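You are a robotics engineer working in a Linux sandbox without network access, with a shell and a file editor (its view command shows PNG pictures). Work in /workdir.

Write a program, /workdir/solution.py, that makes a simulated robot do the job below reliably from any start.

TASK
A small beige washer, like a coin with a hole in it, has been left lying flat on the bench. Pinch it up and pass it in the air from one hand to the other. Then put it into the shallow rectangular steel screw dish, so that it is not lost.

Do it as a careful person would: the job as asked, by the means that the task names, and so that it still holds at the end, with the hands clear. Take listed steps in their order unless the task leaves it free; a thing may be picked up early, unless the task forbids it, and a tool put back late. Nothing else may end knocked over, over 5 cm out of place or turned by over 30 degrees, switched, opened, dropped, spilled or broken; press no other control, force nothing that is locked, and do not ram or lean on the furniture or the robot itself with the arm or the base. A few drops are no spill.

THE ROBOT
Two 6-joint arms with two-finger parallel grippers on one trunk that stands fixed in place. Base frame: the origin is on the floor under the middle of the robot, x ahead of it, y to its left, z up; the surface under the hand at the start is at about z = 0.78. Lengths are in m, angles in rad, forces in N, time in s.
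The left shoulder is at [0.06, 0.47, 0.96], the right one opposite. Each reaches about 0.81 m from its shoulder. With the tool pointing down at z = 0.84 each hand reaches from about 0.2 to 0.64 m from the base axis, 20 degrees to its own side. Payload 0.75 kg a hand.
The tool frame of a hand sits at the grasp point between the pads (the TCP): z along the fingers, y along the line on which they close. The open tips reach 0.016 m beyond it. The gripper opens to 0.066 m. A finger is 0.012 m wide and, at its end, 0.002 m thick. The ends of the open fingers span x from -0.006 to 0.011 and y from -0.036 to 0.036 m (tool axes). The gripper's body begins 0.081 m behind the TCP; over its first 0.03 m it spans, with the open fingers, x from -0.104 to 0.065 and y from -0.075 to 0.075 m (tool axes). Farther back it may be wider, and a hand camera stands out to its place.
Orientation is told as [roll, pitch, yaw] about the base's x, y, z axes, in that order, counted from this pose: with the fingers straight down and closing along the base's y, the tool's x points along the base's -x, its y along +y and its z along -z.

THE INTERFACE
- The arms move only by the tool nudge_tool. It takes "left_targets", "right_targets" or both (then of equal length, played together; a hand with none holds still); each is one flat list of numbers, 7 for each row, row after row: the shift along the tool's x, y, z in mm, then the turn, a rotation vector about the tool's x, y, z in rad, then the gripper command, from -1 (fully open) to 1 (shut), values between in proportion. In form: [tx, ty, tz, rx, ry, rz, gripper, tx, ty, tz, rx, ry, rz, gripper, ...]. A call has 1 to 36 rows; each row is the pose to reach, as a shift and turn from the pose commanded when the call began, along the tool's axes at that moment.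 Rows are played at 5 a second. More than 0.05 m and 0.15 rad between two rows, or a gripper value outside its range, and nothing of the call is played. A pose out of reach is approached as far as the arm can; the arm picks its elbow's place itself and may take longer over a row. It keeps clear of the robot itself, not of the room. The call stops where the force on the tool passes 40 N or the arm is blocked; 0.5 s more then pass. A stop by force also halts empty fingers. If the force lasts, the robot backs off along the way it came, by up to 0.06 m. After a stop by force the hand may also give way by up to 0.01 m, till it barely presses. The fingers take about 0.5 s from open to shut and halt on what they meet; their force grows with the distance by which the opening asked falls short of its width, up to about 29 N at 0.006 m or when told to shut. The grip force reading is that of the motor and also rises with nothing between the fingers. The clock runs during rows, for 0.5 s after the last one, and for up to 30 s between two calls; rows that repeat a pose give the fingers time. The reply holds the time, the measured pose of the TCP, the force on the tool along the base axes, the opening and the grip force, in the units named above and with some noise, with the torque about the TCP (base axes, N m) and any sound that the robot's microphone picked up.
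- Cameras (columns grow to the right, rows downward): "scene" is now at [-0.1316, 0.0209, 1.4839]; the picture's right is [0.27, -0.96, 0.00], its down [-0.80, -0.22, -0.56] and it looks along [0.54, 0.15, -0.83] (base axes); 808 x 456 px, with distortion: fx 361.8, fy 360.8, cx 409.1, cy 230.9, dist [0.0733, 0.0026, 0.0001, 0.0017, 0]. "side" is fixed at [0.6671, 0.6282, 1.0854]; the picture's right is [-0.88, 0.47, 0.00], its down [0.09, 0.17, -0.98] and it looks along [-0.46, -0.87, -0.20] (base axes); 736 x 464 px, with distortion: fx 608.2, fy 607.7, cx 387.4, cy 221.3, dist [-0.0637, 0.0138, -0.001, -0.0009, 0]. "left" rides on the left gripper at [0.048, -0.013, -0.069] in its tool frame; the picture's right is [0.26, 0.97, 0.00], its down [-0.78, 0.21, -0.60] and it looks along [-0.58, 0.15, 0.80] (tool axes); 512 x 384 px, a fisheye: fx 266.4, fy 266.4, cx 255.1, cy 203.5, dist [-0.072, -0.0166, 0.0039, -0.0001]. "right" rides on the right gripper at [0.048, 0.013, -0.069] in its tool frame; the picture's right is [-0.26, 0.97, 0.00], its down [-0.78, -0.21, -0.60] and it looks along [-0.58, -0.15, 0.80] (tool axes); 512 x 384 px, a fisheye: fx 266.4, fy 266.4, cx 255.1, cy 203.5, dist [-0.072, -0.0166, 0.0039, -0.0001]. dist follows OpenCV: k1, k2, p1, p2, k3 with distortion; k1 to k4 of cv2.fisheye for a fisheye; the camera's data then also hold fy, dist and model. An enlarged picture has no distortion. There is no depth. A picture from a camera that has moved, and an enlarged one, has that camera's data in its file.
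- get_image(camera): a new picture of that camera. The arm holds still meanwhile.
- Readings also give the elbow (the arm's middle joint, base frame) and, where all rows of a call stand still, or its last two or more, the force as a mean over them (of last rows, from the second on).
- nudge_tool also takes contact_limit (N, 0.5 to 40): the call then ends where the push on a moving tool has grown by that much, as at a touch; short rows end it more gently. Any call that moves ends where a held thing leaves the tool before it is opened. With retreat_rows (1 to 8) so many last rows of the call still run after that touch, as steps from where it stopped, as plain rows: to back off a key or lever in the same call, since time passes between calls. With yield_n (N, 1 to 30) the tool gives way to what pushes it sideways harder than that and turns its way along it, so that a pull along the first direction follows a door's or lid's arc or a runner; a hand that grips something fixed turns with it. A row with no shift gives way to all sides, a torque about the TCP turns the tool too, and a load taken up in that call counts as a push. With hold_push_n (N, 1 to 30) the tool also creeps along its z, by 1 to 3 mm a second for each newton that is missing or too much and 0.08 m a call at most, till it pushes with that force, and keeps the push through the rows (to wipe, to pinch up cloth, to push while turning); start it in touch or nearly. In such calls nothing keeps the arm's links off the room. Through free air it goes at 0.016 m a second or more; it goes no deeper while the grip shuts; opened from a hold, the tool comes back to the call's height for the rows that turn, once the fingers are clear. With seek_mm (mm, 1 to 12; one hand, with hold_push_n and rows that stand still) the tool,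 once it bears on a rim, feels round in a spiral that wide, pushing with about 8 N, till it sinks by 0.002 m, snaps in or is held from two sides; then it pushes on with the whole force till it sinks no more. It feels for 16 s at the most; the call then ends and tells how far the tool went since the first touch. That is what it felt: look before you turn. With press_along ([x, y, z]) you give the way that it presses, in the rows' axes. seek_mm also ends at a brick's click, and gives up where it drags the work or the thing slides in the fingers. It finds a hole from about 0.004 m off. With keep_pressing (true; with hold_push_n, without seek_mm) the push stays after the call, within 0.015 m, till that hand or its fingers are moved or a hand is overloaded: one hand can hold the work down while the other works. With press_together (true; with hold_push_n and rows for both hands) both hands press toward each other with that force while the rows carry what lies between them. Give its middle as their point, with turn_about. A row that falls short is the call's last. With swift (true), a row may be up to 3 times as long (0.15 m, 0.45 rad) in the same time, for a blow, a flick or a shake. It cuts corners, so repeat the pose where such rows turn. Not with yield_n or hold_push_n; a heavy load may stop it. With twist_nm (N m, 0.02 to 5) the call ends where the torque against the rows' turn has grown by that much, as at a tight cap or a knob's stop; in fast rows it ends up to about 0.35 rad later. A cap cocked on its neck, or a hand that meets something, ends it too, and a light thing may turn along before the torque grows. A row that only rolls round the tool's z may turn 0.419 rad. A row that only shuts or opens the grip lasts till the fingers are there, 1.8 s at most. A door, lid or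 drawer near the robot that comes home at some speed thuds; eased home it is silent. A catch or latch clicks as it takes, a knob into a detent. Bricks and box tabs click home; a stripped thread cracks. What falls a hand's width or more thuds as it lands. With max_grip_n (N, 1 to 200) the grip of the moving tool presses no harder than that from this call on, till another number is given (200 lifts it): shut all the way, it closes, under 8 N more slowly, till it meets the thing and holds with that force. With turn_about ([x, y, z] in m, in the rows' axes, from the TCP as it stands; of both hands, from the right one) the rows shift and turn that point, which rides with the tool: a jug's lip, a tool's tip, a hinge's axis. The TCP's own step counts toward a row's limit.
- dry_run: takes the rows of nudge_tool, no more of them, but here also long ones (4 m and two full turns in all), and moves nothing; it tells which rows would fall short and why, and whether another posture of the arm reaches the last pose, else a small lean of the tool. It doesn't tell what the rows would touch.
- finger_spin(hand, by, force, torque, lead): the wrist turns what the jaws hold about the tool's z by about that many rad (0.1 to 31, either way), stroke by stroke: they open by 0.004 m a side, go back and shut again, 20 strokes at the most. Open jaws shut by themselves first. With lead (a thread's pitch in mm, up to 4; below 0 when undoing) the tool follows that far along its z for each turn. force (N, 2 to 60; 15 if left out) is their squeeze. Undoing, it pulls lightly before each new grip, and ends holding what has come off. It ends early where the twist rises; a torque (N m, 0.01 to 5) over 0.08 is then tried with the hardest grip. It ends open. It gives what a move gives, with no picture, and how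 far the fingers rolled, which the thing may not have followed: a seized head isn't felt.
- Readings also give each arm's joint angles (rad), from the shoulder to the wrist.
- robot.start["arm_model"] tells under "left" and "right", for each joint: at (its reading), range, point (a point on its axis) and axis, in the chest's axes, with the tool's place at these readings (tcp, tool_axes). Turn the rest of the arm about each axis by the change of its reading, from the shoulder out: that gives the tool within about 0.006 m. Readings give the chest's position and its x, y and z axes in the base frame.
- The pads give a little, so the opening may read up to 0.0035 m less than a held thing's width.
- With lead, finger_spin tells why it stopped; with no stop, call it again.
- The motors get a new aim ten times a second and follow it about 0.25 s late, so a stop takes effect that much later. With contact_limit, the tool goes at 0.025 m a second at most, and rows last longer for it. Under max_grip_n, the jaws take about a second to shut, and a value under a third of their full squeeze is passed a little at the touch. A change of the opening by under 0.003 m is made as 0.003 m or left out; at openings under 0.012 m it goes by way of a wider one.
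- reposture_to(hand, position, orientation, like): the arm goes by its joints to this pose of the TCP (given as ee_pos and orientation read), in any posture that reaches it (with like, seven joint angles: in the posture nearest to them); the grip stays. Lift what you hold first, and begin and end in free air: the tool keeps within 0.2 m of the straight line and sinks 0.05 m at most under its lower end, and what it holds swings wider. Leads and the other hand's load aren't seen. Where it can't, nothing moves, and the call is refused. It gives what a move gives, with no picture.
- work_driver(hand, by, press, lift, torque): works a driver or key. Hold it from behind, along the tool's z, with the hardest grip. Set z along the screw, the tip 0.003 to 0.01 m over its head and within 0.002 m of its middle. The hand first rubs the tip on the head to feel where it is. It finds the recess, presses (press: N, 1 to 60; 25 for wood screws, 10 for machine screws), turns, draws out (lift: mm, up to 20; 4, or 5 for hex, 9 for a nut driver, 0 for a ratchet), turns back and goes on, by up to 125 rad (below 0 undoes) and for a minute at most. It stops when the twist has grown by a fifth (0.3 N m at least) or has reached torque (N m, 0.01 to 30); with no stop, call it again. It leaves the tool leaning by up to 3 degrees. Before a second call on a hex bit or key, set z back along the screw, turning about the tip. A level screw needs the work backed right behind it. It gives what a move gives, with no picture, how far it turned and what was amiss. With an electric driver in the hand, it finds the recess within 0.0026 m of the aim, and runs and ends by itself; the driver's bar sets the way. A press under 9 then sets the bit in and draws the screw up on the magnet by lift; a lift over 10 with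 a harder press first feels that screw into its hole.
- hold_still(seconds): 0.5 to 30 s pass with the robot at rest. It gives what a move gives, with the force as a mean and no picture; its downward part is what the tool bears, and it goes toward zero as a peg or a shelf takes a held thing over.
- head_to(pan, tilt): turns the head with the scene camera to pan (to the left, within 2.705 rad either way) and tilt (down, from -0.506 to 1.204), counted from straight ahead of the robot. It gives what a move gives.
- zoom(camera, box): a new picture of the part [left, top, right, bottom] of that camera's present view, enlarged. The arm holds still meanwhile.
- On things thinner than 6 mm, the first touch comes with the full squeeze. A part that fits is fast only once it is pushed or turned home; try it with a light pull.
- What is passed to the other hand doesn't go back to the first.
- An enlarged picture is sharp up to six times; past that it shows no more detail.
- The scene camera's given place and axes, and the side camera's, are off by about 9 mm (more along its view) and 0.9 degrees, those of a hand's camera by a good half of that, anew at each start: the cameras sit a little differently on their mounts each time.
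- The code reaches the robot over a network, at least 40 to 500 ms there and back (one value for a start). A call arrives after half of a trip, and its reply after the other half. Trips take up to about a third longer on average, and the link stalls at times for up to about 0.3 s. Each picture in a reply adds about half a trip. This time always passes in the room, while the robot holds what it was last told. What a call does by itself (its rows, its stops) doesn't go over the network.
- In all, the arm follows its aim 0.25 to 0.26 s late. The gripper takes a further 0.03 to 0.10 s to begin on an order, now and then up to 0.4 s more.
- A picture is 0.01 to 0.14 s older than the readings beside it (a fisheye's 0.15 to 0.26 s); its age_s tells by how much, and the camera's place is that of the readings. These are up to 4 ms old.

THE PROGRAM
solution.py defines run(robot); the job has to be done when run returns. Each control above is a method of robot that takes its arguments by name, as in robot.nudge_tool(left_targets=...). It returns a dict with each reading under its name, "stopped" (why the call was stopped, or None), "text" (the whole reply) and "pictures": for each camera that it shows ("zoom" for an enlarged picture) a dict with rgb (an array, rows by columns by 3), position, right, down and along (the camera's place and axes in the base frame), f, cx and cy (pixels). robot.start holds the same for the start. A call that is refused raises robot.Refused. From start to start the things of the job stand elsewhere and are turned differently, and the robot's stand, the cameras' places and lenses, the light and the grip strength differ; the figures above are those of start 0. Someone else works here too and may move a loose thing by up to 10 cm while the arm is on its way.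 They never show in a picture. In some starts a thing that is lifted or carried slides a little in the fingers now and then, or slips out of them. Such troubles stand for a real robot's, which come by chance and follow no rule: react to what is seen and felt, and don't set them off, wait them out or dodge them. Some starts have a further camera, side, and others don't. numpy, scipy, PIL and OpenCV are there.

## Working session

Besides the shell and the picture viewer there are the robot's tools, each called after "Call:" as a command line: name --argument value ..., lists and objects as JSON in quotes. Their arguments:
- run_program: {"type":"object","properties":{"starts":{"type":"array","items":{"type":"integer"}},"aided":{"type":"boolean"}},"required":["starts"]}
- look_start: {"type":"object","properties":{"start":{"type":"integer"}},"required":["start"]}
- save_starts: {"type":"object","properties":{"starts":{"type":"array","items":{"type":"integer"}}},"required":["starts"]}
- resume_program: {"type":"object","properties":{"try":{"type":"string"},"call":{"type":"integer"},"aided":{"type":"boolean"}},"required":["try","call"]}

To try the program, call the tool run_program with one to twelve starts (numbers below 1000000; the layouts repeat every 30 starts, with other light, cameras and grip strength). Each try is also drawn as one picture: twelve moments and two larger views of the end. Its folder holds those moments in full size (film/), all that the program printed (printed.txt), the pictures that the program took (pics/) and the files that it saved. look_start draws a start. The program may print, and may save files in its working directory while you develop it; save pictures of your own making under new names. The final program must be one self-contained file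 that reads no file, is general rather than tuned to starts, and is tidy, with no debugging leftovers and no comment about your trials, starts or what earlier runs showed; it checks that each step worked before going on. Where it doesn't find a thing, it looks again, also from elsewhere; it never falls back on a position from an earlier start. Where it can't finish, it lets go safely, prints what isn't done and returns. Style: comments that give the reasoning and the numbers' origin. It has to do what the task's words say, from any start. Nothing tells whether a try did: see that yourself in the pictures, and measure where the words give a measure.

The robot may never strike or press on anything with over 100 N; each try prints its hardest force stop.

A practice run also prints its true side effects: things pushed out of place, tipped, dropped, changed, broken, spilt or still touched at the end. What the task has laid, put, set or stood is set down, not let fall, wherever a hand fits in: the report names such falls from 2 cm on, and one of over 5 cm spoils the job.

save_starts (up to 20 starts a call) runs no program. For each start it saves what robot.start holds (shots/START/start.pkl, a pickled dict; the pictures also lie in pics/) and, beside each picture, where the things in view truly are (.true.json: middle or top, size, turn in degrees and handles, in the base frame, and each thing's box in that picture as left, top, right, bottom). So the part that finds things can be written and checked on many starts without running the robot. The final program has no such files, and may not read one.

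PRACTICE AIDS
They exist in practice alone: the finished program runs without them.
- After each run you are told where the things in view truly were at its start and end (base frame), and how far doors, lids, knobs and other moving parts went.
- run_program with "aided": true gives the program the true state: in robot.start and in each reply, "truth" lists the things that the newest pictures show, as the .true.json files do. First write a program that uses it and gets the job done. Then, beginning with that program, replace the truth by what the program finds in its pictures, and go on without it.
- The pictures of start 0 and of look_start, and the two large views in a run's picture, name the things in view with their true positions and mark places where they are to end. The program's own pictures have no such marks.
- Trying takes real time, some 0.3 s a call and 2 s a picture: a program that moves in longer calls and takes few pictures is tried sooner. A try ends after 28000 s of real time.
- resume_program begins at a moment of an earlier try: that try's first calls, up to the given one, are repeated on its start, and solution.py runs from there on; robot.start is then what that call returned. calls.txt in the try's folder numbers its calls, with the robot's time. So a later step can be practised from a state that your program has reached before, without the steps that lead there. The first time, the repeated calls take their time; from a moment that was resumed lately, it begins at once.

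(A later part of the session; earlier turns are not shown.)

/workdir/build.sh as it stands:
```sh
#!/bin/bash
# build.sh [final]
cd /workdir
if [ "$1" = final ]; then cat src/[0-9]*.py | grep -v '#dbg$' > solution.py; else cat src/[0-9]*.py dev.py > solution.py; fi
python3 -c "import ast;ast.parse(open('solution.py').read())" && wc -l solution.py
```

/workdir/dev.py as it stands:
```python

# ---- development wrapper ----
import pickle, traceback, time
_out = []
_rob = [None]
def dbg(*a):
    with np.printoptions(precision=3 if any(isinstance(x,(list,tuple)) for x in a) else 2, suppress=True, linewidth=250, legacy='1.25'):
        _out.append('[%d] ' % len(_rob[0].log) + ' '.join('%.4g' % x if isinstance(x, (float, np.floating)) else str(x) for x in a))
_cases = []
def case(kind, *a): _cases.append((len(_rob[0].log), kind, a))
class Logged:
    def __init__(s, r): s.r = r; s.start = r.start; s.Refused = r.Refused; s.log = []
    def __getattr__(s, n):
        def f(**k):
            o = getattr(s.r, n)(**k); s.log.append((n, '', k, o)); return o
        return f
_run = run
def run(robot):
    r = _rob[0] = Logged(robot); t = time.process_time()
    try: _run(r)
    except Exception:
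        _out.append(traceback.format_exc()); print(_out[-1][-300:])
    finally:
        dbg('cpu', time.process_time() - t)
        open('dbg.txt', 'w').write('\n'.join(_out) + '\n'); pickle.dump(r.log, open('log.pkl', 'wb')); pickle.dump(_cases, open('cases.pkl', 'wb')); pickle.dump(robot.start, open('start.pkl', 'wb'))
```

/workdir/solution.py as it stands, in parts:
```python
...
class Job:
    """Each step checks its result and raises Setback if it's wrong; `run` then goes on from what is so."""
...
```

Call:
run_program --starts '[124,125,126,127,128,129,130,131,132,133,134,135]'

```text
start 124: the program ran to its end; ended at 158 s after 79 calls; force stops 0; side effects: none; picture: runs/037_start124/film.png
truly, at the start (base frame, m): washer middle [0.349, 0.01, 0.781], turned 24.0 degrees; screw dish top [0.54, -0.05, 0.783], turned -90.0 degrees; black test lead middle [0.399, 0.139, 0.789]; fan rotor middle [0.447, -0.31, 0.885], turned to -0.0 degrees (shut 0.0, open 360.0); battery middle [0.35, -0.038, 0.787], turned -10.0 degrees; red test lead middle [0.367, 0.269, 0.793]; battery middle [0.35, -0.112, 0.787], turned 5.0 degrees; black meter plug middle [0.388, 0.308, 0.812], turned -84.0 degrees; scorched fuse middle [0.371, -0.18, 0.783], turned -60.0 degrees; red meter plug middle [0.401, 0.309, 0.812], turned -84.0 degrees; fume fan switch middle [0.409, -0.265, 0.802], turned to -12.0 degrees (shut -12.0, open 12.0); fume fan middle [0.45, -0.31, 0.867], turned -90.0 degrees; fork terminal middle [0.51, 0.242, 0.785], turned -90.0 degrees; multimeter dial middle [0.431, 0.338, 0.81], turned to 0.0 degrees (shut 0.0, open 324.0); black test probe middle [0.561, 0.21, 0.785], turned -148.0 degrees; multimeter middle [0.436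, 0.339, 0.794], turned -84.0 degrees
truly, at the end (base frame, m): washer middle [0.545, -0.044, 0.785], turned 149.0 degrees; screw dish top [0.541, -0.051, 0.783], turned -90.0 degrees; fan rotor middle [0.447, -0.31, 0.885], turned to -0.0 degrees (shut 0.0, open 360.0); black meter plug middle [0.388, 0.308, 0.812], turned -84.0 degrees; red meter plug middle [0.401, 0.309, 0.812], turned -84.0 degrees; red test lead middle [0.367, 0.269, 0.793]; fume fan middle [0.45, -0.31, 0.867], turned -90.0 degrees; fume fan switch middle [0.409, -0.265, 0.802], turned to -12.0 degrees (shut -12.0, open 12.0); multimeter dial middle [0.431, 0.338, 0.81], turned to 0.0 degrees (shut 0.0, open 324.0); red test probe middle [0.441, 0.385, 0.81], turned -91.0 degrees; fume fan plug middle [0.49, -0.453, 0.88], turned 180.0 degrees; multimeter middle [0.436, 0.339, 0.794], turned -84.0 degrees; scorched fuse middle [0.371, -0.18, 0.783], turned -60.0 degrees; black test lead middle [0.399, 0.139, 0.789]; battery middle [0.35, -0.112, 0.787], turned 5.0 degrees; fume fan cord middle [0.479, -0.42, 0.802]
truly, parts that move: fan rotor turns from 0 (shut) to 360 (open) degrees: -0 at the start, -0 to -0 on the way, -0 at the end; fume fan switch turns from -12 (shut) to 12 (open) degrees: -12 at the start, -12 to -12 on the way, -12 at the end; multimeter dial turns from 0 (shut) to 324 (open) degrees: 0 at the start, 0 to 0 on the way, 0 at the end; bench power supply switch turns from -12 (shut) to 12 (open) degrees: -12 at the start, -12 to -12 on the way, -12 at the end; soldering station switch turns from -12 (shut) to 12 (open) degrees: -12 at the start, -12 to -12 on the way, -12 at the end
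The washer was passed from hand to hand and lies in the dish.

start 125: the program ran to its end; ended at 142 s after 73 calls; force stops 0; side effects: none; picture: runs/037_start125/film.png
truly, at the start (base frame, m): washer middle [0.468, -0.11, 0.781], turned 157.0 degrees; screw dish top [0.49, 0.0, 0.783], turned -90.0 degrees; fan rotor middle [0.397, -0.26, 0.885], turned to -0.0 degrees (shut 0.0, open 360.0); battery middle [0.3, 0.012, 0.787], turned -10.0 degrees; black test lead middle [0.349, 0.189, 0.789]; fume fan middle [0.4, -0.26, 0.867], turned -90.0 degrees; fume fan switch middle [0.359, -0.215, 0.802], turned to -12.0 degrees (shut -12.0, open 12.0); battery middle [0.3, -0.062, 0.787], turned 5.0 degrees; scorched fuse middle [0.321, -0.13, 0.783], turned -60.0 degrees; screw dish middle [0.49, 0.0, 0.787], turned -90.0 degrees; fume fan plug middle [0.44, -0.403, 0.88], turned 180.0 degrees; red test lead middle [0.317, 0.319, 0.793]; black test probe middle [0.511, 0.26, 0.785], turned -148.0 degrees; fork terminal middle [0.46, 0.292, 0.785], turned -90.0 degrees; black meter plug middle [0.338, 0.358, 0.812], turned -84.0 degrees; red meter plug middle [0.351, 0.359, 0.812], turned -84.0 degrees
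truly, at the end (base frame, m): washer middle [0.493, -0.005, 0.785], turned 113.0 degrees; screw dish top [0.49, 0.0, 0.783], turned -90.0 degrees; fan rotor middle [0.397, -0.26, 0.885], turned to -0.0 degrees (shut 0.0, open 360.0); black meter plug middle [0.338, 0.358, 0.812], turned -84.0 degrees; fume fan middle [0.4, -0.26, 0.867], turned -90.0 degrees; fume fan plug middle [0.44, -0.403, 0.88], turned 180.0 degrees; red meter plug middle [0.351, 0.359, 0.812], turned -84.0 degrees; red test lead middle [0.317, 0.319, 0.793]; fume fan switch middle [0.359, -0.215, 0.802], turned to -12.0 degrees (shut -12.0, open 12.0); multimeter dial middle [0.381, 0.388, 0.81], turned to 0.0 degrees (shut 0.0, open 324.0); black test lead middle [0.349, 0.189, 0.789]; red test probe middle [0.391, 0.435, 0.81], turned -91.0 degrees; multimeter middle [0.386, 0.389, 0.794], turned -84.0 degrees; fume fan cord middle [0.429, -0.37, 0.802]; scorched fuse middle [0.321, -0.13, 0.783], turned -60.0 degrees; fork terminal middle [0.46, 0.292, 0.785], turned -90.0 degrees
truly, parts that move: fan rotor turns from 0 (shut) to 360 (open) degrees: -0 at the start, -0 to -0 on the way, -0 at the end; fume fan switch turns from -12 (shut) to 12 (open) degrees: -12 at the start, -12 to -12 on the way, -12 at the end; multimeter dial turns from 0 (shut) to 324 (open) degrees: 0 at the start, 0 to 0 on the way, 0 at the end; bench power supply switch turns from -12 (shut) to 12 (open) degrees: -12 at the start, -12 to -12 on the way, -12 at the end; voltage dial turns from 0 (shut) to 270 (open) degrees: 0 at the start, 0 to 0 on the way, 0 at the end; temperature dial turns from 0 (shut) to 270 (open) degrees: 0 at the start, 0 to 0 on the way, 0 at the end; soldering station switch turns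 from -12 (shut) to 12 (open) degrees: -12 at the start, -12 to -12 on the way, -12 at the end
The washer was passed from hand to hand and lies in the dish.

start 126: the program ran to its end; ended at 158 s after 78 calls; force stops 0; side effects: none; picture: runs/037_start126/film.png
truly, at the start (base frame, m): washer middle [0.419, 0.043, 0.781], turned -46.0 degrees; screw dish top [0.49, 0.0, 0.783], turned -90.0 degrees; fan rotor middle [0.397, -0.26, 0.885], turned to -0.0 degrees (shut 0.0, open 360.0); black test lead middle [0.349, 0.189, 0.789]; fume fan middle [0.4, -0.26, 0.867], turned -90.0 degrees; fume fan switch middle [0.359, -0.215, 0.802], turned to -12.0 degrees (shut -12.0, open 12.0); fork terminal middle [0.46, 0.292, 0.785], turned -90.0 degrees; red meter plug middle [0.351, 0.359, 0.812], turned -84.0 degrees; black meter plug middle [0.338, 0.358, 0.812], turned -84.0 degrees; scorched fuse middle [0.321, -0.13, 0.783], turned -60.0 degrees; black test probe middle [0.511, 0.26, 0.785], turned -148.0 degrees; red test lead middle [0.317, 0.319, 0.793]; battery middle [0.3, -0.062, 0.787], turned 5.0 degrees; multimeter dial middle [0.381, 0.388, 0.81], turned to 0.0 degrees (shut 0.0, open 324.0); multimeter middle [0.386, 0.389, 0.794], turned -84.0 degrees; mains filter board middle [0.503, 0.359, 0.787], turned -148.0 degrees
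truly, at the end (base frame, m): washer middle [0.491, 0.009, 0.785], turned 4.0 degrees; screw dish top [0.49, 0.0, 0.783], turned -90.0 degrees; fan rotor middle [0.397, -0.26, 0.885], turned to -0.0 degrees (shut 0.0, open 360.0); fume fan middle [0.4, -0.26, 0.867], turned -90.0 degrees; black meter plug middle [0.338, 0.358, 0.812], turned -84.0 degrees; fume fan plug middle [0.44, -0.403, 0.88], turned 180.0 degrees; red meter plug middle [0.351, 0.359, 0.812], turned -84.0 degrees; red test lead middle [0.317, 0.319, 0.793]; fume fan switch middle [0.359, -0.215, 0.802], turned to -12.0 degrees (shut -12.0, open 12.0); multimeter dial middle [0.381, 0.388, 0.81], turned to 0.0 degrees (shut 0.0, open 324.0); red test probe middle [0.391, 0.435, 0.81], turned -91.0 degrees; black test lead middle [0.349, 0.189, 0.789]; multimeter middle [0.386, 0.389, 0.794], turned -84.0 degrees; fume fan cord middle [0.429, -0.37, 0.802]; scorched fuse middle [0.321, -0.13, 0.783], turned -60.0 degrees; fork terminal middle [0.46, 0.292, 0.785], turned -90.0 degrees
truly, parts that move: fan rotor turns from 0 (shut) to 360 (open) degrees: -0 at the start, -0 to -0 on the way, -0 at the end; fume fan switch turns from -12 (shut) to 12 (open) degrees: -12 at the start, -12 to -12 on the way, -12 at the end; multimeter dial turns from 0 (shut) to 324 (open) degrees: 0 at the start, 0 to 0 on the way, 0 at the end; bench power supply switch turns from -12 (shut) to 12 (open) degrees: -12 at the start, -12 to -12 on the way, -12 at the end; soldering station switch turns from -12 (shut) to 12 (open) degrees: -12 at the start, -12 to -12 on the way, -12 at the end
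The washer was passed from hand to hand and lies in the dish.

start 127: the program ran to its end; ended at 151 s after 74 calls; force stops 0; side effects: none; picture: runs/037_start127/film.png
truly, at the start (base frame, m): washer middle [0.415, -0.041, 0.781], turned -82.0 degrees; screw dish top [0.49, 0.0, 0.783], turned -90.0 degrees; black test lead middle [0.349, 0.189, 0.789]; fan rotor middle [0.397, -0.26, 0.885], turned to -0.0 degrees (shut 0.0, open 360.0); black test probe middle [0.511, 0.26, 0.785], turned -148.0 degrees; fork terminal middle [0.46, 0.292, 0.785], turned -90.0 degrees; battery middle [0.3, 0.012, 0.787], turned -10.0 degrees; fume fan middle [0.4, -0.26, 0.867], turned -90.0 degrees; fume fan switch middle [0.359, -0.215, 0.802], turned to -12.0 degrees (shut -12.0, open 12.0); red test lead middle [0.317, 0.319, 0.793]; screw dish middle [0.49, 0.0, 0.787], turned -90.0 degrees; scorched fuse middle [0.321, -0.13, 0.783], turned -60.0 degrees; red meter plug middle [0.351, 0.359, 0.812], turned -84.0 degrees; black meter plug middle [0.338, 0.358, 0.812], turned -84.0 degrees; battery middle [0.3, -0.062, 0.787], turned 5.0 degrees; pliers middle [0.607, 0.135, 0.788], turned -98.0 degrees
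truly, at the end (base frame, m): washer middle [0.499, -0.009, 0.785], turned -60.0 degrees; screw dish top [0.49, 0.0, 0.783], turned -90.0 degrees; fan rotor middle [0.397, -0.26, 0.885], turned to -0.0 degrees (shut 0.0, open 360.0); black meter plug middle [0.338, 0.358, 0.812], turned -84.0 degrees; red meter plug middle [0.351, 0.359, 0.812], turned -84.0 degrees; fume fan middle [0.4, -0.26, 0.867], turned -90.0 degrees; fume fan plug middle [0.44, -0.403, 0.88], turned -180.0 degrees; red test lead middle [0.317, 0.319, 0.793]; multimeter dial middle [0.381, 0.388, 0.81], turned to 0.0 degrees (shut 0.0, open 324.0); fume fan switch middle [0.359, -0.215, 0.802], turned to -12.0 degrees (shut -12.0, open 12.0); red test probe middle [0.391, 0.435, 0.81], turned -91.0 degrees; multimeter middle [0.386, 0.389, 0.794], turned -84.0 degrees; black test lead middle [0.349, 0.189, 0.789]; fume fan cord middle [0.429, -0.37, 0.802]; fork terminal middle [0.46, 0.292, 0.785], turned -90.0 degrees; battery middle [0.3, -0.062, 0.787], turned 5.0 degrees
truly, parts that move: fan rotor turns from 0 (shut) to 360 (open) degrees: -0 at the start, -0 to -0 on the way, -0 at the end; fume fan switch turns from -12 (shut) to 12 (open) degrees: -12 at the start, -12 to -12 on the way, -12 at the end; multimeter dial turns from 0 (shut) to 324 (open) degrees: 0 at the start, 0 to 0 on the way, 0 at the end; bench power supply switch turns from -12 (shut) to 12 (open) degrees: -12 at the start, -12 to -12 on the way, -12 at the end; voltage dial turns from 0 (shut) to 270 (open) degrees: 0 at the start, 0 to 0 on the way, 0 at the end; soldering station switch turns from -12 (shut) to 12 (open) degrees: -12 at the start, -12 to -12 on the way, -12 at the end; temperature dial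 turns from 0 (shut) to 270 (open) degrees: 0 at the start, 0 to 0 on the way, 0 at the end
The washer was passed from hand to hand and lies in the dish.

start 128: the program ran to its end; ended at 190 s after 87 calls; force stops 0; side effects: none; picture: runs/037_start128/film.png
truly, at the start (base frame, m): washer middle [0.398, 0.063, 0.781], turned -97.0 degrees; screw dish top [0.49, 0.05, 0.783], turned -90.0 degrees; fan rotor middle [0.397, -0.21, 0.885], turned to -0.0 degrees (shut 0.0, open 360.0); fume fan middle [0.4, -0.21, 0.867], turned -90.0 degrees; fume fan switch middle [0.359, -0.165, 0.802], turned to -12.0 degrees (shut -12.0, open 12.0); scorched fuse middle [0.321, -0.08, 0.783], turned -60.0 degrees; battery middle [0.3, -0.012, 0.787], turned 5.0 degrees; battery middle [0.3, 0.062, 0.787], turned -10.0 degrees; screw dish middle [0.49, 0.05, 0.787], turned -90.0 degrees; bench power supply switch middle [0.564, -0.174, 0.814], turned to -12.0 degrees (shut -12.0, open 12.0); fume fan plug middle [0.44, -0.353, 0.88], turned -180.0 degrees; black test lead middle [0.349, 0.239, 0.789]; voltage dial middle [0.556, -0.228, 0.813], turned to 0.0 degrees (shut 0.0, open 270.0); fume fan cord middle [0.429, -0.32, 0.802]; soldering iron cord middle [0.623, -0.031, 0.785]; bench power supply middle [0.622, -0.21, 0.835], turned -90.0 degrees
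truly, at the end (base frame, m): washer middle [0.491, 0.044, 0.785], turned -134.0 degrees; screw dish top [0.49, 0.049, 0.783], turned -90.0 degrees; fan rotor middle [0.397, -0.21, 0.885], turned to -0.0 degrees (shut 0.0, open 360.0); fume fan plug middle [0.44, -0.353, 0.88], turned -180.0 degrees; fume fan middle [0.4, -0.21, 0.867], turned -90.0 degrees; black meter plug middle [0.338, 0.408, 0.812], turned -84.0 degrees; red meter plug middle [0.351, 0.409, 0.812], turned -84.0 degrees; red test lead middle [0.317, 0.369, 0.793]; black test lead middle [0.349, 0.239, 0.789]; fume fan switch middle [0.359, -0.165, 0.802], turned to -12.0 degrees (shut -12.0, open 12.0); multimeter dial middle [0.381, 0.438, 0.81], turned to 0.0 degrees (shut 0.0, open 324.0); fume fan cord middle [0.429, -0.32, 0.802]; multimeter middle [0.386, 0.439, 0.794], turned -84.0 degrees; red test probe middle [0.391, 0.485, 0.81], turned -91.0 degrees; fork terminal middle [0.46, 0.342, 0.785], turned -90.0 degrees; scorched fuse middle [0.321, -0.08, 0.783], turned -60.0 degrees
truly, parts that move: fan rotor turns from 0 (shut) to 360 (open) degrees: -0 at the start, -0 to -0 on the way, -0 at the end; fume fan switch turns from -12 (shut) to 12 (open) degrees: -12 at the start, -12 to -12 on the way, -12 at the end; bench power supply switch turns from -12 (shut) to 12 (open) degrees: -12 at the start, -12 to -12 on the way, -12 at the end; voltage dial turns from 0 (shut) to 270 (open) degrees: 0 at the start, 0 to 0 on the way, 0 at the end; multimeter dial turns from 0 (shut) to 324 (open) degrees: 0 at the start, 0 to 0 on the way, 0 at the end; soldering station switch turns from -12 (shut) to 12 (open) degrees: -12 at the start, -12 to -12 on the way, -12 at the end
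The washer was passed from hand to hand and lies in the dish.

start 129: the program ran to its end; ended at 371 s after 178 calls; force stops 0; side effects: none; picture: runs/037_start129/film.png
truly, at the start (base frame, m): washer middle [0.476, 0.105, 0.781], turned 6.0 degrees; screw dish top [0.49, 0.0, 0.783], turned -90.0 degrees; fan rotor middle [0.397, -0.26, 0.885], turned to -0.0 degrees (shut 0.0, open 360.0); scorched fuse middle [0.321, -0.13, 0.783], turned -60.0 degrees; battery middle [0.3, -0.062, 0.787], turned 5.0 degrees; fume fan switch middle [0.359, -0.215, 0.802], turned to -12.0 degrees (shut -12.0, open 12.0); fume fan middle [0.4, -0.26, 0.867], turned -90.0 degrees; black test lead middle [0.349, 0.189, 0.789]; battery middle [0.3, 0.012, 0.787], turned -10.0 degrees; red test lead middle [0.317, 0.319, 0.793]; red meter plug middle [0.351, 0.359, 0.812], turned -84.0 degrees; black meter plug middle [0.338, 0.358, 0.812], turned -84.0 degrees; screw dish middle [0.49, 0.0, 0.787], turned -90.0 degrees; fork terminal middle [0.46, 0.292, 0.785], turned -90.0 degrees; black test probe middle [0.511, 0.26, 0.785], turned -148.0 degrees; multimeter dial middle [0.381, 0.388, 0.81], turned to 0.0 degrees (shut 0.0, open 324.0)
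truly, at the end (base frame, m): washer middle [0.497, -0.006, 0.785], turned 67.0 degrees; screw dish top [0.491, 0.0, 0.783], turned -90.0 degrees; fan rotor middle [0.397, -0.26, 0.885], turned to -0.0 degrees (shut 0.0, open 360.0); fume fan plug middle [0.44, -0.403, 0.88], turned -180.0 degrees; fume fan middle [0.4, -0.26, 0.867], turned -90.0 degrees; black meter plug middle [0.338, 0.358, 0.812], turned -84.0 degrees; red meter plug middle [0.351, 0.359, 0.812], turned -84.0 degrees; red test lead middle [0.317, 0.319, 0.793]; fume fan switch middle [0.359, -0.215, 0.802], turned to -12.0 degrees (shut -12.0, open 12.0); multimeter dial middle [0.381, 0.388, 0.81], turned to 0.0 degrees (shut 0.0, open 324.0); black test lead middle [0.349, 0.189, 0.789]; red test probe middle [0.391, 0.435, 0.81], turned -91.0 degrees; multimeter middle [0.386, 0.389, 0.794], turned -84.0 degrees; fume fan cord middle [0.429, -0.37, 0.802]; scorched fuse middle [0.321, -0.13, 0.783], turned -60.0 degrees; fork terminal middle [0.46, 0.292, 0.785], turned -90.0 degrees
truly, parts that move: fan rotor turns from 0 (shut) to 360 (open) degrees: -0 at the start, -0 to -0 on the way, -0 at the end; fume fan switch turns from -12 (shut) to 12 (open) degrees: -12 at the start, -12 to -12 on the way, -12 at the end; multimeter dial turns from 0 (shut) to 324 (open) degrees: 0 at the start, 0 to 0 on the way, 0 at the end; bench power supply switch turns from -12 (shut) to 12 (open) degrees: -12 at the start, -12 to -12 on the way, -12 at the end; voltage dial turns from 0 (shut) to 270 (open) degrees: 0 at the start, 0 to 0 on the way, 0 at the end; soldering station switch turns from -12 (shut) to 12 (open) degrees: -12 at the start, -12 to -12 on the way, -12 at the end; temperature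 dial turns from 0 (shut) to 270 (open) degrees: 0 at the start, 0 to 0 on the way, 0 at the end
Setback: the washer is no longer where it was.
Setback: the left arm didn't finish its move (stopped in row 16 (left hand): the held thing left the tool; the commanded pose is now the measured one).
Setback: the left arm didn't finish its move (stopped in row 13 (left hand): the held thing left the tool; the commanded pose is now the measured one).
Setback: the right arm didn't finish its move (stopped in row 6 (right hand): the held thing left the tool; the commanded pose is now the measured one).
The washer was passed from hand to hand and lies in the dish.

start 130: the program ran to its end; ended at 186 s after 102 calls; force stops 1, the hardest at 40 N; side effects: none; picture: runs/037_start130/film.png
truly, at the start (base frame, m): washer middle [0.464, 0.06, 0.781], turned 10.0 degrees; screw dish top [0.54, 0.05, 0.783], turned -90.0 degrees; fan rotor middle [0.447, -0.21, 0.885], turned to -0.0 degrees (shut 0.0, open 360.0); fume fan middle [0.45, -0.21, 0.867], turned -90.0 degrees; fume fan switch middle [0.409, -0.165, 0.802], turned to -12.0 degrees (shut -12.0, open 12.0); scorched fuse middle [0.371, -0.08, 0.783], turned -60.0 degrees; battery middle [0.35, -0.012, 0.787], turned 5.0 degrees; fume fan plug middle [0.49, -0.353, 0.88], turned 180.0 degrees; black test lead middle [0.399, 0.239, 0.789]; battery middle [0.35, 0.062, 0.787], turned -10.0 degrees; fume fan cord middle [0.479, -0.32, 0.802]; red test lead middle [0.367, 0.369, 0.793]; black meter plug middle [0.388, 0.408, 0.812], turned -84.0 degrees; red meter plug middle [0.401, 0.409, 0.812], turned -84.0 degrees; bench power supply switch middle [0.614, -0.174, 0.814], turned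 to -12.0 degrees (shut -12.0, open 12.0); voltage dial middle [0.606, -0.228, 0.813], turned to 0.0 degrees (shut 0.0, open 270.0)
truly, at the end (base frame, m): washer middle [0.546, 0.048, 0.785], turned 107.0 degrees; screw dish top [0.541, 0.05, 0.783], turned -90.0 degrees; fan rotor middle [0.447, -0.21, 0.885], turned to -0.0 degrees (shut 0.0, open 360.0); fume fan plug middle [0.49, -0.353, 0.88], turned 180.0 degrees; black meter plug middle [0.388, 0.408, 0.812], turned -84.0 degrees; red test lead middle [0.367, 0.369, 0.793]; red meter plug middle [0.401, 0.409, 0.812], turned -84.0 degrees; fume fan middle [0.45, -0.21, 0.867], turned -90.0 degrees; black test lead middle [0.399, 0.239, 0.789]; fume fan switch middle [0.409, -0.165, 0.802], turned to -12.0 degrees (shut -12.0, open 12.0); multimeter dial middle [0.431, 0.438, 0.81], turned to 0.0 degrees (shut 0.0, open 324.0); fume fan cord middle [0.479, -0.32, 0.802]; multimeter middle [0.436, 0.439, 0.794], turned -84.0 degrees; red test probe middle [0.441, 0.485, 0.81], turned -91.0 degrees; battery middle [0.35, 0.062, 0.787], turned -10.0 degrees; scorched fuse middle [0.371, -0.08, 0.783], turned -60.0 degrees
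truly, parts that move: fan rotor turns from 0 (shut) to 360 (open) degrees: -0 at the start, -0 to -0 on the way, -0 at the end; fume fan switch turns from -12 (shut) to 12 (open) degrees: -12 at the start, -12 to -12 on the way, -12 at the end; bench power supply switch turns from -12 (shut) to 12 (open) degrees: -12 at the start, -12 to -12 on the way, -12 at the end; voltage dial turns from 0 (shut) to 270 (open) degrees: 0 at the start, 0 to 0 on the way, 0 at the end; multimeter dial turns from 0 (shut) to 324 (open) degrees: 0 at the start, 0 to 0 on the way, 0 at the end; soldering station switch turns from -12 (shut) to 12 (open) degrees: -12 at the start, -12 to -12 on the way, -12 at the end; temperature dial turns from 0 (shut) to 270 (open) degrees: 0 at the start, 0 to 0 on the way, 0 at the end
Setback: the right arm didn't finish its move (stopped in row 5 (right hand): the force on the tool passed its limit at 40 N (the readings are from after the stop); the commanded pose is now the measured one).
Setback: the right arm didn't finish its move (stopped in row 14 (right hand): the arm was blocked; the commanded pose is now the measured one).
Setback: the washer is no longer where it was.
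The washer was passed from hand to hand and lies in the dish.

start 131: the program ran to its end; ended at 152 s after 78 calls; force stops 0; side effects: none; picture: runs/037_start131/film.png
truly, at the start (base frame, m): washer middle [0.318, 0.064, 0.781], turned 134.0 degrees; screw dish top [0.44, 0.0, 0.783], turned -90.0 degrees; fan rotor middle [0.347, -0.26, 0.885], turned to -0.0 degrees (shut 0.0, open 360.0); black test lead middle [0.299, 0.189, 0.789]; battery middle [0.25, -0.062, 0.787], turned 5.0 degrees; scorched fuse middle [0.271, -0.13, 0.783], turned -60.0 degrees; fume fan middle [0.35, -0.26, 0.867], turned -90.0 degrees; fume fan switch middle [0.309, -0.215, 0.802], turned to -12.0 degrees (shut -12.0, open 12.0); battery middle [0.25, 0.012, 0.787], turned -10.0 degrees; red test lead middle [0.267, 0.319, 0.793]; black test probe middle [0.461, 0.26, 0.785], turned -148.0 degrees; red meter plug middle [0.301, 0.359, 0.812], turned -84.0 degrees; black meter plug middle [0.288, 0.358, 0.812], turned -84.0 degrees; fork terminal middle [0.41, 0.292, 0.785], turned -90.0 degrees; screw dish middle [0.44, 0.0, 0.787], turned -90.0 degrees; multimeter dial middle [0.331, 0.388, 0.81], turned to 0.0 degrees (shut 0.0, open 324.0)
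truly, at the end (base frame, m): washer middle [0.443, 0.009, 0.785], turned -62.0 degrees; screw dish top [0.44, 0.0, 0.783], turned -90.0 degrees; fan rotor middle [0.347, -0.26, 0.885], turned to -0.0 degrees (shut 0.0, open 360.0); fume fan plug middle [0.39, -0.403, 0.88], turned 180.0 degrees; fume fan middle [0.35, -0.26, 0.867], turned -90.0 degrees; black meter plug middle [0.288, 0.358, 0.812], turned -84.0 degrees; red meter plug middle [0.301, 0.359, 0.812], turned -84.0 degrees; red test lead middle [0.267, 0.319, 0.793]; multimeter dial middle [0.331, 0.388, 0.81], turned to 0.0 degrees (shut 0.0, open 324.0); fume fan switch middle [0.309, -0.215, 0.802], turned to -12.0 degrees (shut -12.0, open 12.0); red test probe middle [0.341, 0.435, 0.81], turned -91.0 degrees; multimeter middle [0.336, 0.389, 0.794], turned -84.0 degrees; black test lead middle [0.299, 0.189, 0.789]; fume fan cord middle [0.379, -0.37, 0.802]; fork terminal middle [0.41, 0.292, 0.785], turned -90.0 degrees; scorched fuse middle [0.271, -0.13, 0.783], turned -60.0 degrees
truly, parts that move: fan rotor turns from 0 (shut) to 360 (open) degrees: -0 at the start, -0 to -0 on the way, -0 at the end; fume fan switch turns from -12 (shut) to 12 (open) degrees: -12 at the start, -12 to -12 on the way, -12 at the end; multimeter dial turns from 0 (shut) to 324 (open) degrees: 0 at the start, 0 to 0 on the way, 0 at the end; bench power supply switch turns from -12 (shut) to 12 (open) degrees: -12 at the start, -12 to -12 on the way, -12 at the end; voltage dial turns from 0 (shut) to 270 (open) degrees: 0 at the start, 0 to 0 on the way, 0 at the end; soldering station switch turns from -12 (shut) to 12 (open) degrees: -12 at the start, -12 to -12 on the way, -12 at the end
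The washer was passed from hand to hand and lies in the dish.

start 132: the program ran to its end; ended at 195 s after 86 calls; force stops 0; side effects: none; picture: runs/037_start132/film.png
truly, at the start (base frame, m): washer middle [0.31, -0.192, 0.781], turned 170.0 degrees; screw dish top [0.44, -0.05, 0.783], turned -90.0 degrees; fan rotor middle [0.347, -0.31, 0.885], turned to -0.0 degrees (shut 0.0, open 360.0); fume fan middle [0.35, -0.31, 0.867], turned -90.0 degrees; fume fan plug middle [0.39, -0.453, 0.88], turned -180.0 degrees; black test lead middle [0.299, 0.139, 0.789]; battery middle [0.25, -0.038, 0.787], turned -10.0 degrees; screw dish middle [0.44, -0.05, 0.787], turned -90.0 degrees; battery middle [0.25, -0.112, 0.787], turned 5.0 degrees; fume fan switch middle [0.309, -0.265, 0.802], turned to -12.0 degrees (shut -12.0, open 12.0); black test probe middle [0.461, 0.21, 0.785], turned -148.0 degrees; pliers middle [0.557, 0.085, 0.788], turned -98.0 degrees; fume fan cord middle [0.379, -0.42, 0.802]; voltage dial middle [0.506, -0.328, 0.813], turned to 0.0 degrees (shut 0.0, open 270.0); bench power supply switch middle [0.514, -0.274, 0.814], turned to -12.0 degrees (shut -12.0, open 12.0); fork terminal middle [0.41, 0.242, 0.785], turned -90.0 degrees
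truly, at the end (base frame, m): washer middle [0.444, -0.056, 0.785], turned 104.0 degrees; screw dish top [0.44, -0.05, 0.783], turned -90.0 degrees; fan rotor middle [0.347, -0.31, 0.885], turned to -0.0 degrees (shut 0.0, open 360.0); fume fan middle [0.35, -0.31, 0.867], turned -90.0 degrees; black meter plug middle [0.288, 0.308, 0.812], turned -84.0 degrees; red meter plug middle [0.301, 0.309, 0.812], turned -84.0 degrees; fume fan plug middle [0.39, -0.453, 0.88], turned -180.0 degrees; multimeter dial middle [0.331, 0.338, 0.81], turned to 0.0 degrees (shut 0.0, open 324.0); fume fan switch middle [0.309, -0.265, 0.802], turned to -12.0 degrees (shut -12.0, open 12.0); red test lead middle [0.267, 0.269, 0.793]; red test probe middle [0.341, 0.385, 0.81], turned -91.0 degrees; multimeter middle [0.336, 0.339, 0.794], turned -84.0 degrees; scorched fuse middle [0.271, -0.18, 0.783], turned -60.0 degrees; fume fan cord middle [0.379, -0.42, 0.802]; black test lead middle [0.299, 0.139, 0.789]; fork terminal middle [0.41, 0.242, 0.785], turned -90.0 degrees
truly, parts that move: fan rotor turns from 0 (shut) to 360 (open) degrees: -0 at the start, -0 to -0 on the way, -0 at the end; fume fan switch turns from -12 (shut) to 12 (open) degrees: -12 at the start, -12 to -12 on the way, -12 at the end; voltage dial turns from 0 (shut) to 270 (open) degrees: 0 at the start, 0 to 0 on the way, 0 at the end; bench power supply switch turns from -12 (shut) to 12 (open) degrees: -12 at the start, -12 to -12 on the way, -12 at the end; multimeter dial turns from 0 (shut) to 324 (open) degrees: 0 at the start, 0 to 0 on the way, 0 at the end; soldering station switch turns from -12 (shut) to 12 (open) degrees: -12 at the start, -12 to -12 on the way, -12 at the end
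Setback: the washer is no longer where it was.
The washer was passed from hand to hand and lies in the dish.

start 133: the program ran to its end; ended at 154 s after 83 calls; force stops 0; side effects: none; picture: runs/037_start133/film.png
truly, at the start (base frame, m): washer middle [0.347, -0.089, 0.781], turned -65.0 degrees; screw dish top [0.44, 0.05, 0.783], turned -90.0 degrees; fan rotor middle [0.347, -0.21, 0.885], turned to -0.0 degrees (shut 0.0, open 360.0); fume fan middle [0.35, -0.21, 0.867], turned -90.0 degrees; fume fan switch middle [0.309, -0.165, 0.802], turned to -12.0 degrees (shut -12.0, open 12.0); fume fan plug middle [0.39, -0.353, 0.88], turned 180.0 degrees; scorched fuse middle [0.271, -0.08, 0.783], turned -60.0 degrees; battery middle [0.25, 0.062, 0.787], turned -10.0 degrees; battery middle [0.25, -0.012, 0.787], turned 5.0 degrees; bench power supply switch middle [0.514, -0.174, 0.814], turned to -12.0 degrees (shut -12.0, open 12.0); voltage dial middle [0.506, -0.228, 0.813], turned to 0.0 degrees (shut 0.0, open 270.0); fume fan cord middle [0.379, -0.32, 0.802]; black test lead middle [0.299, 0.239, 0.789]; screw dish middle [0.44, 0.05, 0.787], turned -90.0 degrees; bench power supply middle [0.572, -0.21, 0.835], turned -90.0 degrees; soldering iron cord middle [0.573, -0.031, 0.785]
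truly, at the end (base frame, m): washer middle [0.44, 0.059, 0.785], turned -61.0 degrees; screw dish top [0.439, 0.051, 0.783], turned -90.0 degrees; fan rotor middle [0.347, -0.21, 0.885], turned to -0.0 degrees (shut 0.0, open 360.0); fume fan plug middle [0.39, -0.353, 0.88], turned 180.0 degrees; fume fan middle [0.35, -0.21, 0.867], turned -90.0 degrees; black meter plug middle [0.288, 0.408, 0.812], turned -84.0 degrees; red meter plug middle [0.301, 0.409, 0.812], turned -84.0 degrees; red test lead middle [0.267, 0.369, 0.793]; fume fan cord middle [0.379, -0.32, 0.802]; black test lead middle [0.299, 0.239, 0.789]; fume fan switch middle [0.309, -0.165, 0.802], turned to -12.0 degrees (shut -12.0, open 12.0); multimeter dial middle [0.331, 0.438, 0.81], turned to 0.0 degrees (shut 0.0, open 324.0); multimeter middle [0.336, 0.439, 0.794], turned -84.0 degrees; red test probe middle [0.341, 0.485, 0.81], turned -91.0 degrees; fork terminal middle [0.41, 0.342, 0.785], turned -90.0 degrees; black test probe middle [0.461, 0.31, 0.785], turned -148.0 degrees
truly, parts that move: fan rotor turns from 0 (shut) to 360 (open) degrees: -0 at the start, -0 to -0 on the way, -0 at the end; fume fan switch turns from -12 (shut) to 12 (open) degrees: -12 at the start, -12 to -12 on the way, -12 at the end; bench power supply switch turns from -12 (shut) to 12 (open) degrees: -12 at the start, -12 to -12 on the way, -12 at the end; voltage dial turns from 0 (shut) to 270 (open) degrees: 0 at the start, 0 to 0 on the way, 0 at the end; multimeter dial turns from 0 (shut) to 324 (open) degrees: 0 at the start, 0 to 0 on the way, 0 at the end; temperature dial turns from 0 (shut) to 270 (open) degrees: 0 at the start, 0 to 0 on the way, 0 at the end; soldering station switch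 turns from -12 (shut) to 12 (open) degrees: -12 at the start, -12 to -12 on the way, -12 at the end
The washer was passed from hand to hand and lies in the dish.

start 134: the program ran to its end; ended at 170 s after 86 calls; force stops 0; side effects: none; picture: runs/037_start134/film.png
truly, at the start (base frame, m): washer middle [0.315, 0.032, 0.781], turned -45.0 degrees; screw dish top [0.44, 0.05, 0.783], turned -90.0 degrees; fan rotor middle [0.347, -0.21, 0.885], turned to -0.0 degrees (shut 0.0, open 360.0); fume fan middle [0.35, -0.21, 0.867], turned -90.0 degrees; fume fan switch middle [0.309, -0.165, 0.802], turned to -12.0 degrees (shut -12.0, open 12.0); black test probe middle [0.461, 0.31, 0.785], turned -148.0 degrees; fork terminal middle [0.41, 0.342, 0.785], turned -90.0 degrees; scorched fuse middle [0.271, -0.08, 0.783], turned -60.0 degrees; black test lead middle [0.299, 0.239, 0.789]; fume fan plug middle [0.39, -0.353, 0.88], turned -180.0 degrees; red meter plug middle [0.301, 0.409, 0.812], turned -84.0 degrees; battery middle [0.25, -0.012, 0.787], turned 5.0 degrees; mains filter board middle [0.453, 0.409, 0.787], turned -148.0 degrees; pliers middle [0.557, 0.185, 0.788], turned -98.0 degrees; black meter plug middle [0.288, 0.408, 0.812], turned -84.0 degrees; multimeter dial middle [0.331, 0.438, 0.81], turned to 0.0 degrees (shut 0.0, open 324.0)
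truly, at the end (base frame, m): washer middle [0.45, 0.053, 0.785], turned -164.0 degrees; screw dish top [0.441, 0.052, 0.783], turned -90.0 degrees; fan rotor middle [0.347, -0.21, 0.885], turned to -0.0 degrees (shut 0.0, open 360.0); fume fan plug middle [0.39, -0.353, 0.88], turned -180.0 degrees; fume fan middle [0.35, -0.21, 0.867], turned -90.0 degrees; black meter plug middle [0.288, 0.408, 0.812], turned -84.0 degrees; red meter plug middle [0.301, 0.409, 0.812], turned -84.0 degrees; red test lead middle [0.267, 0.369, 0.793]; black test lead middle [0.299, 0.239, 0.789]; fume fan cord middle [0.379, -0.32, 0.802]; multimeter dial middle [0.331, 0.438, 0.81], turned to 0.0 degrees (shut 0.0, open 324.0); fume fan switch middle [0.309, -0.165, 0.802], turned to -12.0 degrees (shut -12.0, open 12.0); multimeter middle [0.336, 0.439, 0.794], turned -84.0 degrees; red test probe middle [0.341, 0.485, 0.81], turned -91.0 degrees; fork terminal middle [0.41, 0.342, 0.785], turned -90.0 degrees; black test probe middle [0.461, 0.31, 0.785], turned -148.0 degrees
truly, parts that move: fan rotor turns from 0 (shut) to 360 (open) degrees: -0 at the start, -0 to -0 on the way, -0 at the end; fume fan switch turns from -12 (shut) to 12 (open) degrees: -12 at the start, -12 to -12 on the way, -12 at the end; multimeter dial turns from 0 (shut) to 324 (open) degrees: 0 at the start, 0 to 0 on the way, 0 at the end; bench power supply switch turns from -12 (shut) to 12 (open) degrees: -12 at the start, -12 to -12 on the way, -12 at the end; voltage dial turns from 0 (shut) to 270 (open) degrees: 0 at the start, 0 to 0 on the way, 0 at the end; soldering station switch turns from -12 (shut) to 12 (open) degrees: -12 at the start, -12 to -12 on the way, -12 at the end; temperature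 dial turns from 0 (shut) to 270 (open) degrees: 0 at the start, 0 to 0 on the way, 0 at the end
Setback: the washer is no longer where it was.
The washer was passed from hand to hand and lies in the dish.

start 135: the program ran to its end; ended at 136 s after 75 calls; force stops 0; side effects: none; picture: runs/037_start135/film.png
truly, at the start (base frame, m): washer middle [0.318, -0.05, 0.781], turned 161.0 degrees; screw dish top [0.44, -0.05, 0.783], turned -90.0 degrees; fan rotor middle [0.347, -0.31, 0.885], turned to -0.0 degrees (shut 0.0, open 360.0); fume fan middle [0.35, -0.31, 0.867], turned -90.0 degrees; fume fan switch middle [0.309, -0.265, 0.802], turned to -12.0 degrees (shut -12.0, open 12.0); scorched fuse middle [0.271, -0.18, 0.783], turned -60.0 degrees; bench power supply switch middle [0.514, -0.274, 0.814], turned to -12.0 degrees (shut -12.0, open 12.0); battery middle [0.25, -0.112, 0.787], turned 5.0 degrees; screw dish middle [0.44, -0.05, 0.787], turned -90.0 degrees; voltage dial middle [0.506, -0.328, 0.813], turned to 0.0 degrees (shut 0.0, open 270.0); black test lead middle [0.299, 0.139, 0.789]; battery middle [0.25, -0.038, 0.787], turned -10.0 degrees; fume fan plug middle [0.39, -0.453, 0.88], turned -180.0 degrees; bench power supply middle [0.572, -0.31, 0.835], turned -90.0 degrees; soldering iron cord middle [0.573, -0.131, 0.785]; fume fan cord middle [0.379, -0.42, 0.802]
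truly, at the end (base frame, m): washer middle [0.451, -0.054, 0.785], turned -58.0 degrees; screw dish top [0.44, -0.05, 0.783], turned -90.0 degrees; fan rotor middle [0.347, -0.31, 0.885], turned to -0.0 degrees (shut 0.0, open 360.0); fume fan middle [0.35, -0.31, 0.867], turned -90.0 degrees; black meter plug middle [0.288, 0.308, 0.812], turned -84.0 degrees; red meter plug middle [0.301, 0.309, 0.812], turned -84.0 degrees; fume fan plug middle [0.39, -0.453, 0.88], turned -180.0 degrees; fume fan switch middle [0.309, -0.265, 0.802], turned to -12.0 degrees (shut -12.0, open 12.0); multimeter dial middle [0.331, 0.338, 0.81], turned to 0.0 degrees (shut 0.0, open 324.0); red test lead middle [0.267, 0.269, 0.793]; red test probe middle [0.341, 0.385, 0.81], turned -91.0 degrees; multimeter middle [0.336, 0.339, 0.794], turned -84.0 degrees; scorched fuse middle [0.271, -0.18, 0.783], turned -60.0 degrees; fume fan cord middle [0.379, -0.42, 0.802]; black test lead middle [0.299, 0.139, 0.789]; fork terminal middle [0.41, 0.242, 0.785], turned -90.0 degrees
truly, parts that move: fan rotor turns from 0 (shut) to 360 (open) degrees: -0 at the start, -0 to -0 on the way, -0 at the end; fume fan switch turns from -12 (shut) to 12 (open) degrees: -12 at the start, -12 to -12 on the way, -12 at the end; bench power supply switch turns from -12 (shut) to 12 (open) degrees: -12 at the start, -12 to -12 on the way, -12 at the end; voltage dial turns from 0 (shut) to 270 (open) degrees: 0 at the start, 0 to 0 on the way, 0 at the end; multimeter dial turns from 0 (shut) to 324 (open) degrees: 0 at the start, 0 to 0 on the way, 0 at the end; soldering station switch turns from -12 (shut) to 12 (open) degrees: -12 at the start, -12 to -12 on the way, -12 at the end; temperature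 dial turns from 0 (shut) to 270 (open) degrees: 0 at the start, 0 to 0 on the way, 0 at the end
The washer was passed from hand to hand and lies in the dish.
```

```bash
cd /workdir && head -32 runs/037_start130/calls.txt | tr '\n' ';'; ls runs/037_start130/pics | grep png | tr '\n' ' '; ls runs/037_start130/film
```

```text
1 2.2 s nudge_tool;2 5.0 s nudge_tool;3 6.4 s head_to;4 6.4 s get_image;5 6.6 s zoom;6 11.6 s nudge_tool;7 13.0 s nudge_tool;8 13.1 s zoom;9 15.4 s nudge_tool;10 15.5 s zoom;11 19.6 s nudge_tool;12 22.7 s nudge_tool;13 24.0 s nudge_tool;14 24.1 s zoom;15 26.9 s nudge_tool;16 28.1 s nudge_tool;17 28.2 s zoom;18 30.5 s nudge_tool;19 30.6 s zoom;20 32.7 s nudge_tool;21 34.7 s nudge_tool;22 35.5 s reposture_to;23 36.5 s reposture_to;24 40.8 s nudge_tool;25 41.6 s reposture_to;26 42.7 s reposture_to;27 46.4 s nudge_tool;28 47.5 s head_to;29 47.6 s get_image;30 47.7 s zoom;31 51.5 s nudge_tool;32 52.7 s nudge_tool;000_left.png 000_right.png 000_scene.png 000_side.png 005_scene.png 006_zoom.png 010_zoom.png 012_zoom.png 017_zoom.png 021_zoom.png 023_zoom.png 036_scene.png 037_zoom.png 043_zoom.png 045_zoom.png 047_zoom.png 053_scene.png 054_zoom.png 058_zoom.png 060_zoom.png 063_zoom.png 068_zoom.png 075_zoom.png 081_zoom.png 085_zoom.png 087_zoom.png 089_zoom.png 092_zoom.png 094_zoom.png 100_zoom.png 106_zoom.png 109_left.png 110_zoom.png 112_left.png 120_left.png 124_left.png 125_zoom.png 00_0s.png
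01_12s.png
02_27s.png
03_46s.png
04_53s.png
05_71s.png
06_80s.png
07_96s.png
08_112s.png
09_137s.png
10_161s.png
11_186s.png
```

View /workdir/runs/037_start130/film.png

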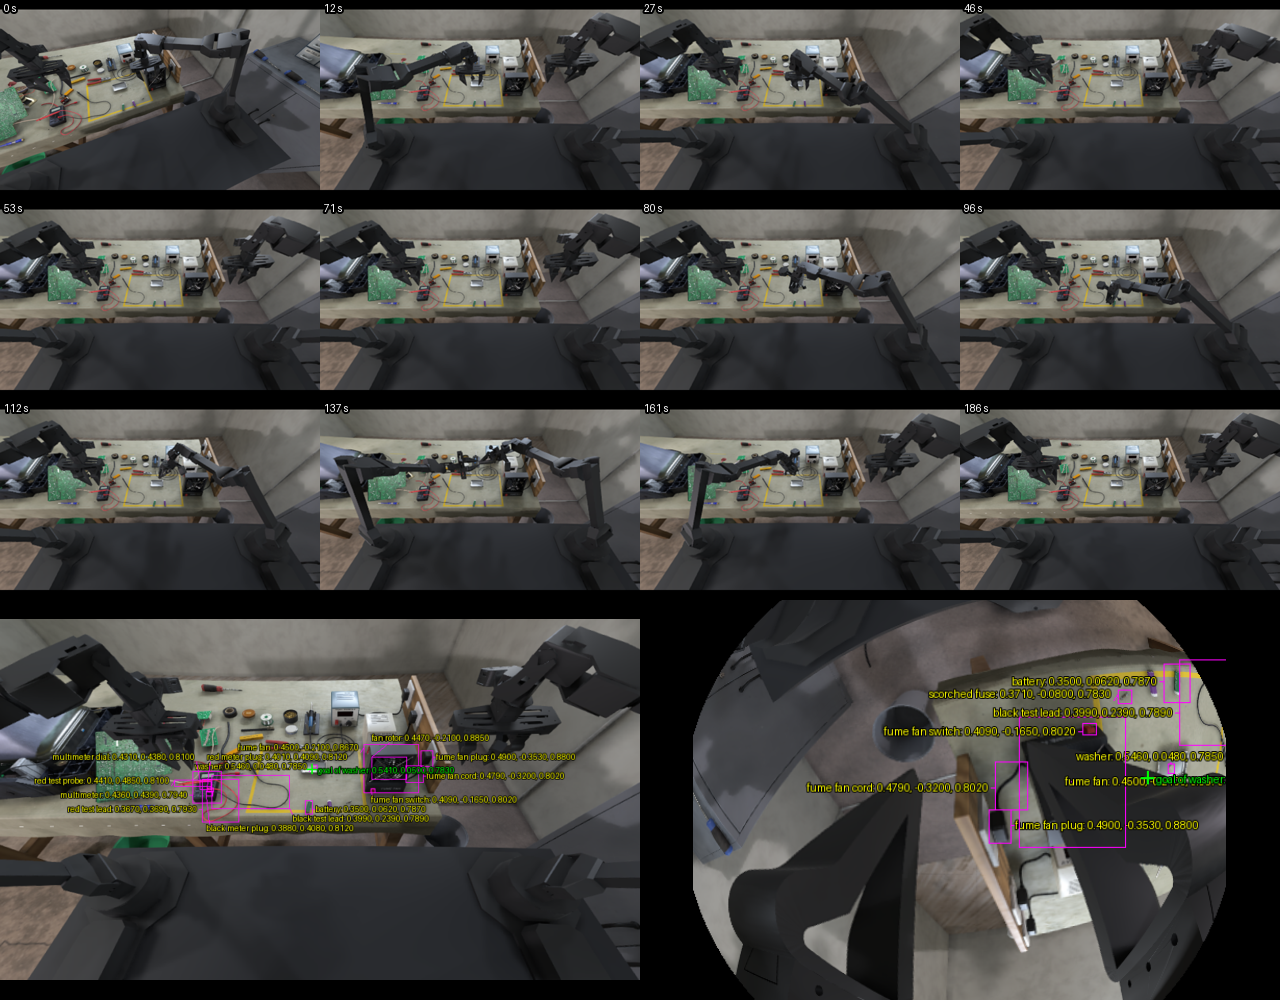

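Call:
save_starts --starts '[130]'

```text
shots/130: start.pkl, pics/000_scene.true.json, pics/000_right.true.json, pics/000_left.true.json, pics/000_side.true.json
```

```bash
cd /workdir && ./build.sh && cat >> solution.py <<'E'
Job.ATTEMPTS = 3
E
```

```text
1609 solution.py
```

Call:
run_program --starts '[130]'

```text
start 130: the program ran to its end; ended at 161 s after 91 calls; force stops 0; side effects: none; picture: runs/039_start130/film.png
truly, at the start (base frame, m): washer middle [0.464, 0.06, 0.781], turned 10.0 degrees; screw dish top [0.54, 0.05, 0.783], turned -90.0 degrees; fan rotor middle [0.447, -0.21, 0.885], turned to -0.0 degrees (shut 0.0, open 360.0); fume fan middle [0.45, -0.21, 0.867], turned -90.0 degrees; fume fan switch middle [0.409, -0.165, 0.802], turned to -12.0 degrees (shut -12.0, open 12.0); scorched fuse middle [0.371, -0.08, 0.783], turned -60.0 degrees; battery middle [0.35, -0.012, 0.787], turned 5.0 degrees; fume fan plug middle [0.49, -0.353, 0.88], turned 180.0 degrees; black test lead middle [0.399, 0.239, 0.789]; battery middle [0.35, 0.062, 0.787], turned -10.0 degrees; fume fan cord middle [0.479, -0.32, 0.802]; red test lead middle [0.367, 0.369, 0.793]; black meter plug middle [0.388, 0.408, 0.812], turned -84.0 degrees; red meter plug middle [0.401, 0.409, 0.812], turned -84.0 degrees; bench power supply switch middle [0.614, -0.174, 0.814], turned to -12.0 degrees (shut -12.0, open 12.0); voltage dial middle [0.606, -0.228, 0.813], turned to 0.0 degrees (shut 0.0, open 270.0)
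truly, at the end (base frame, m): washer middle [0.548, 0.047, 0.785], turned 147.0 degrees; screw dish top [0.541, 0.05, 0.783], turned -90.0 degrees; fan rotor middle [0.447, -0.21, 0.885], turned to -0.0 degrees (shut 0.0, open 360.0); fume fan plug middle [0.49, -0.353, 0.88], turned 180.0 degrees; black meter plug middle [0.388, 0.408, 0.812], turned -84.0 degrees; red test lead middle [0.367, 0.369, 0.793]; red meter plug middle [0.401, 0.409, 0.812], turned -84.0 degrees; fume fan middle [0.45, -0.21, 0.867], turned -90.0 degrees; black test lead middle [0.399, 0.239, 0.789]; fume fan switch middle [0.409, -0.165, 0.802], turned to -12.0 degrees (shut -12.0, open 12.0); multimeter dial middle [0.431, 0.438, 0.81], turned to 0.0 degrees (shut 0.0, open 324.0); fume fan cord middle [0.479, -0.32, 0.802]; multimeter middle [0.436, 0.439, 0.794], turned -84.0 degrees; red test probe middle [0.441, 0.485, 0.81], turned -91.0 degrees; battery middle [0.35, 0.062, 0.787], turned -10.0 degrees; scorched fuse middle [0.371, -0.08, 0.783], turned -60.0 degrees
truly, parts that move: fan rotor turns from 0 (shut) to 360 (open) degrees: -0 at the start, -0 to -0 on the way, -0 at the end; fume fan switch turns from -12 (shut) to 12 (open) degrees: -12 at the start, -12 to -12 on the way, -12 at the end; bench power supply switch turns from -12 (shut) to 12 (open) degrees: -12 at the start, -12 to -12 on the way, -12 at the end; voltage dial turns from 0 (shut) to 270 (open) degrees: 0 at the start, 0 to 0 on the way, 0 at the end; multimeter dial turns from 0 (shut) to 324 (open) degrees: 0 at the start, 0 to 0 on the way, 0 at the end; soldering station switch turns from -12 (shut) to 12 (open) degrees: -12 at the start, -12 to -12 on the way, -12 at the end; temperature dial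 turns from 0 (shut) to 270 (open) degrees: 0 at the start, 0 to 0 on the way, 0 at the end
Setback: the washer is no longer where it was.
The washer was passed from hand to hand and lies in the dish.
```

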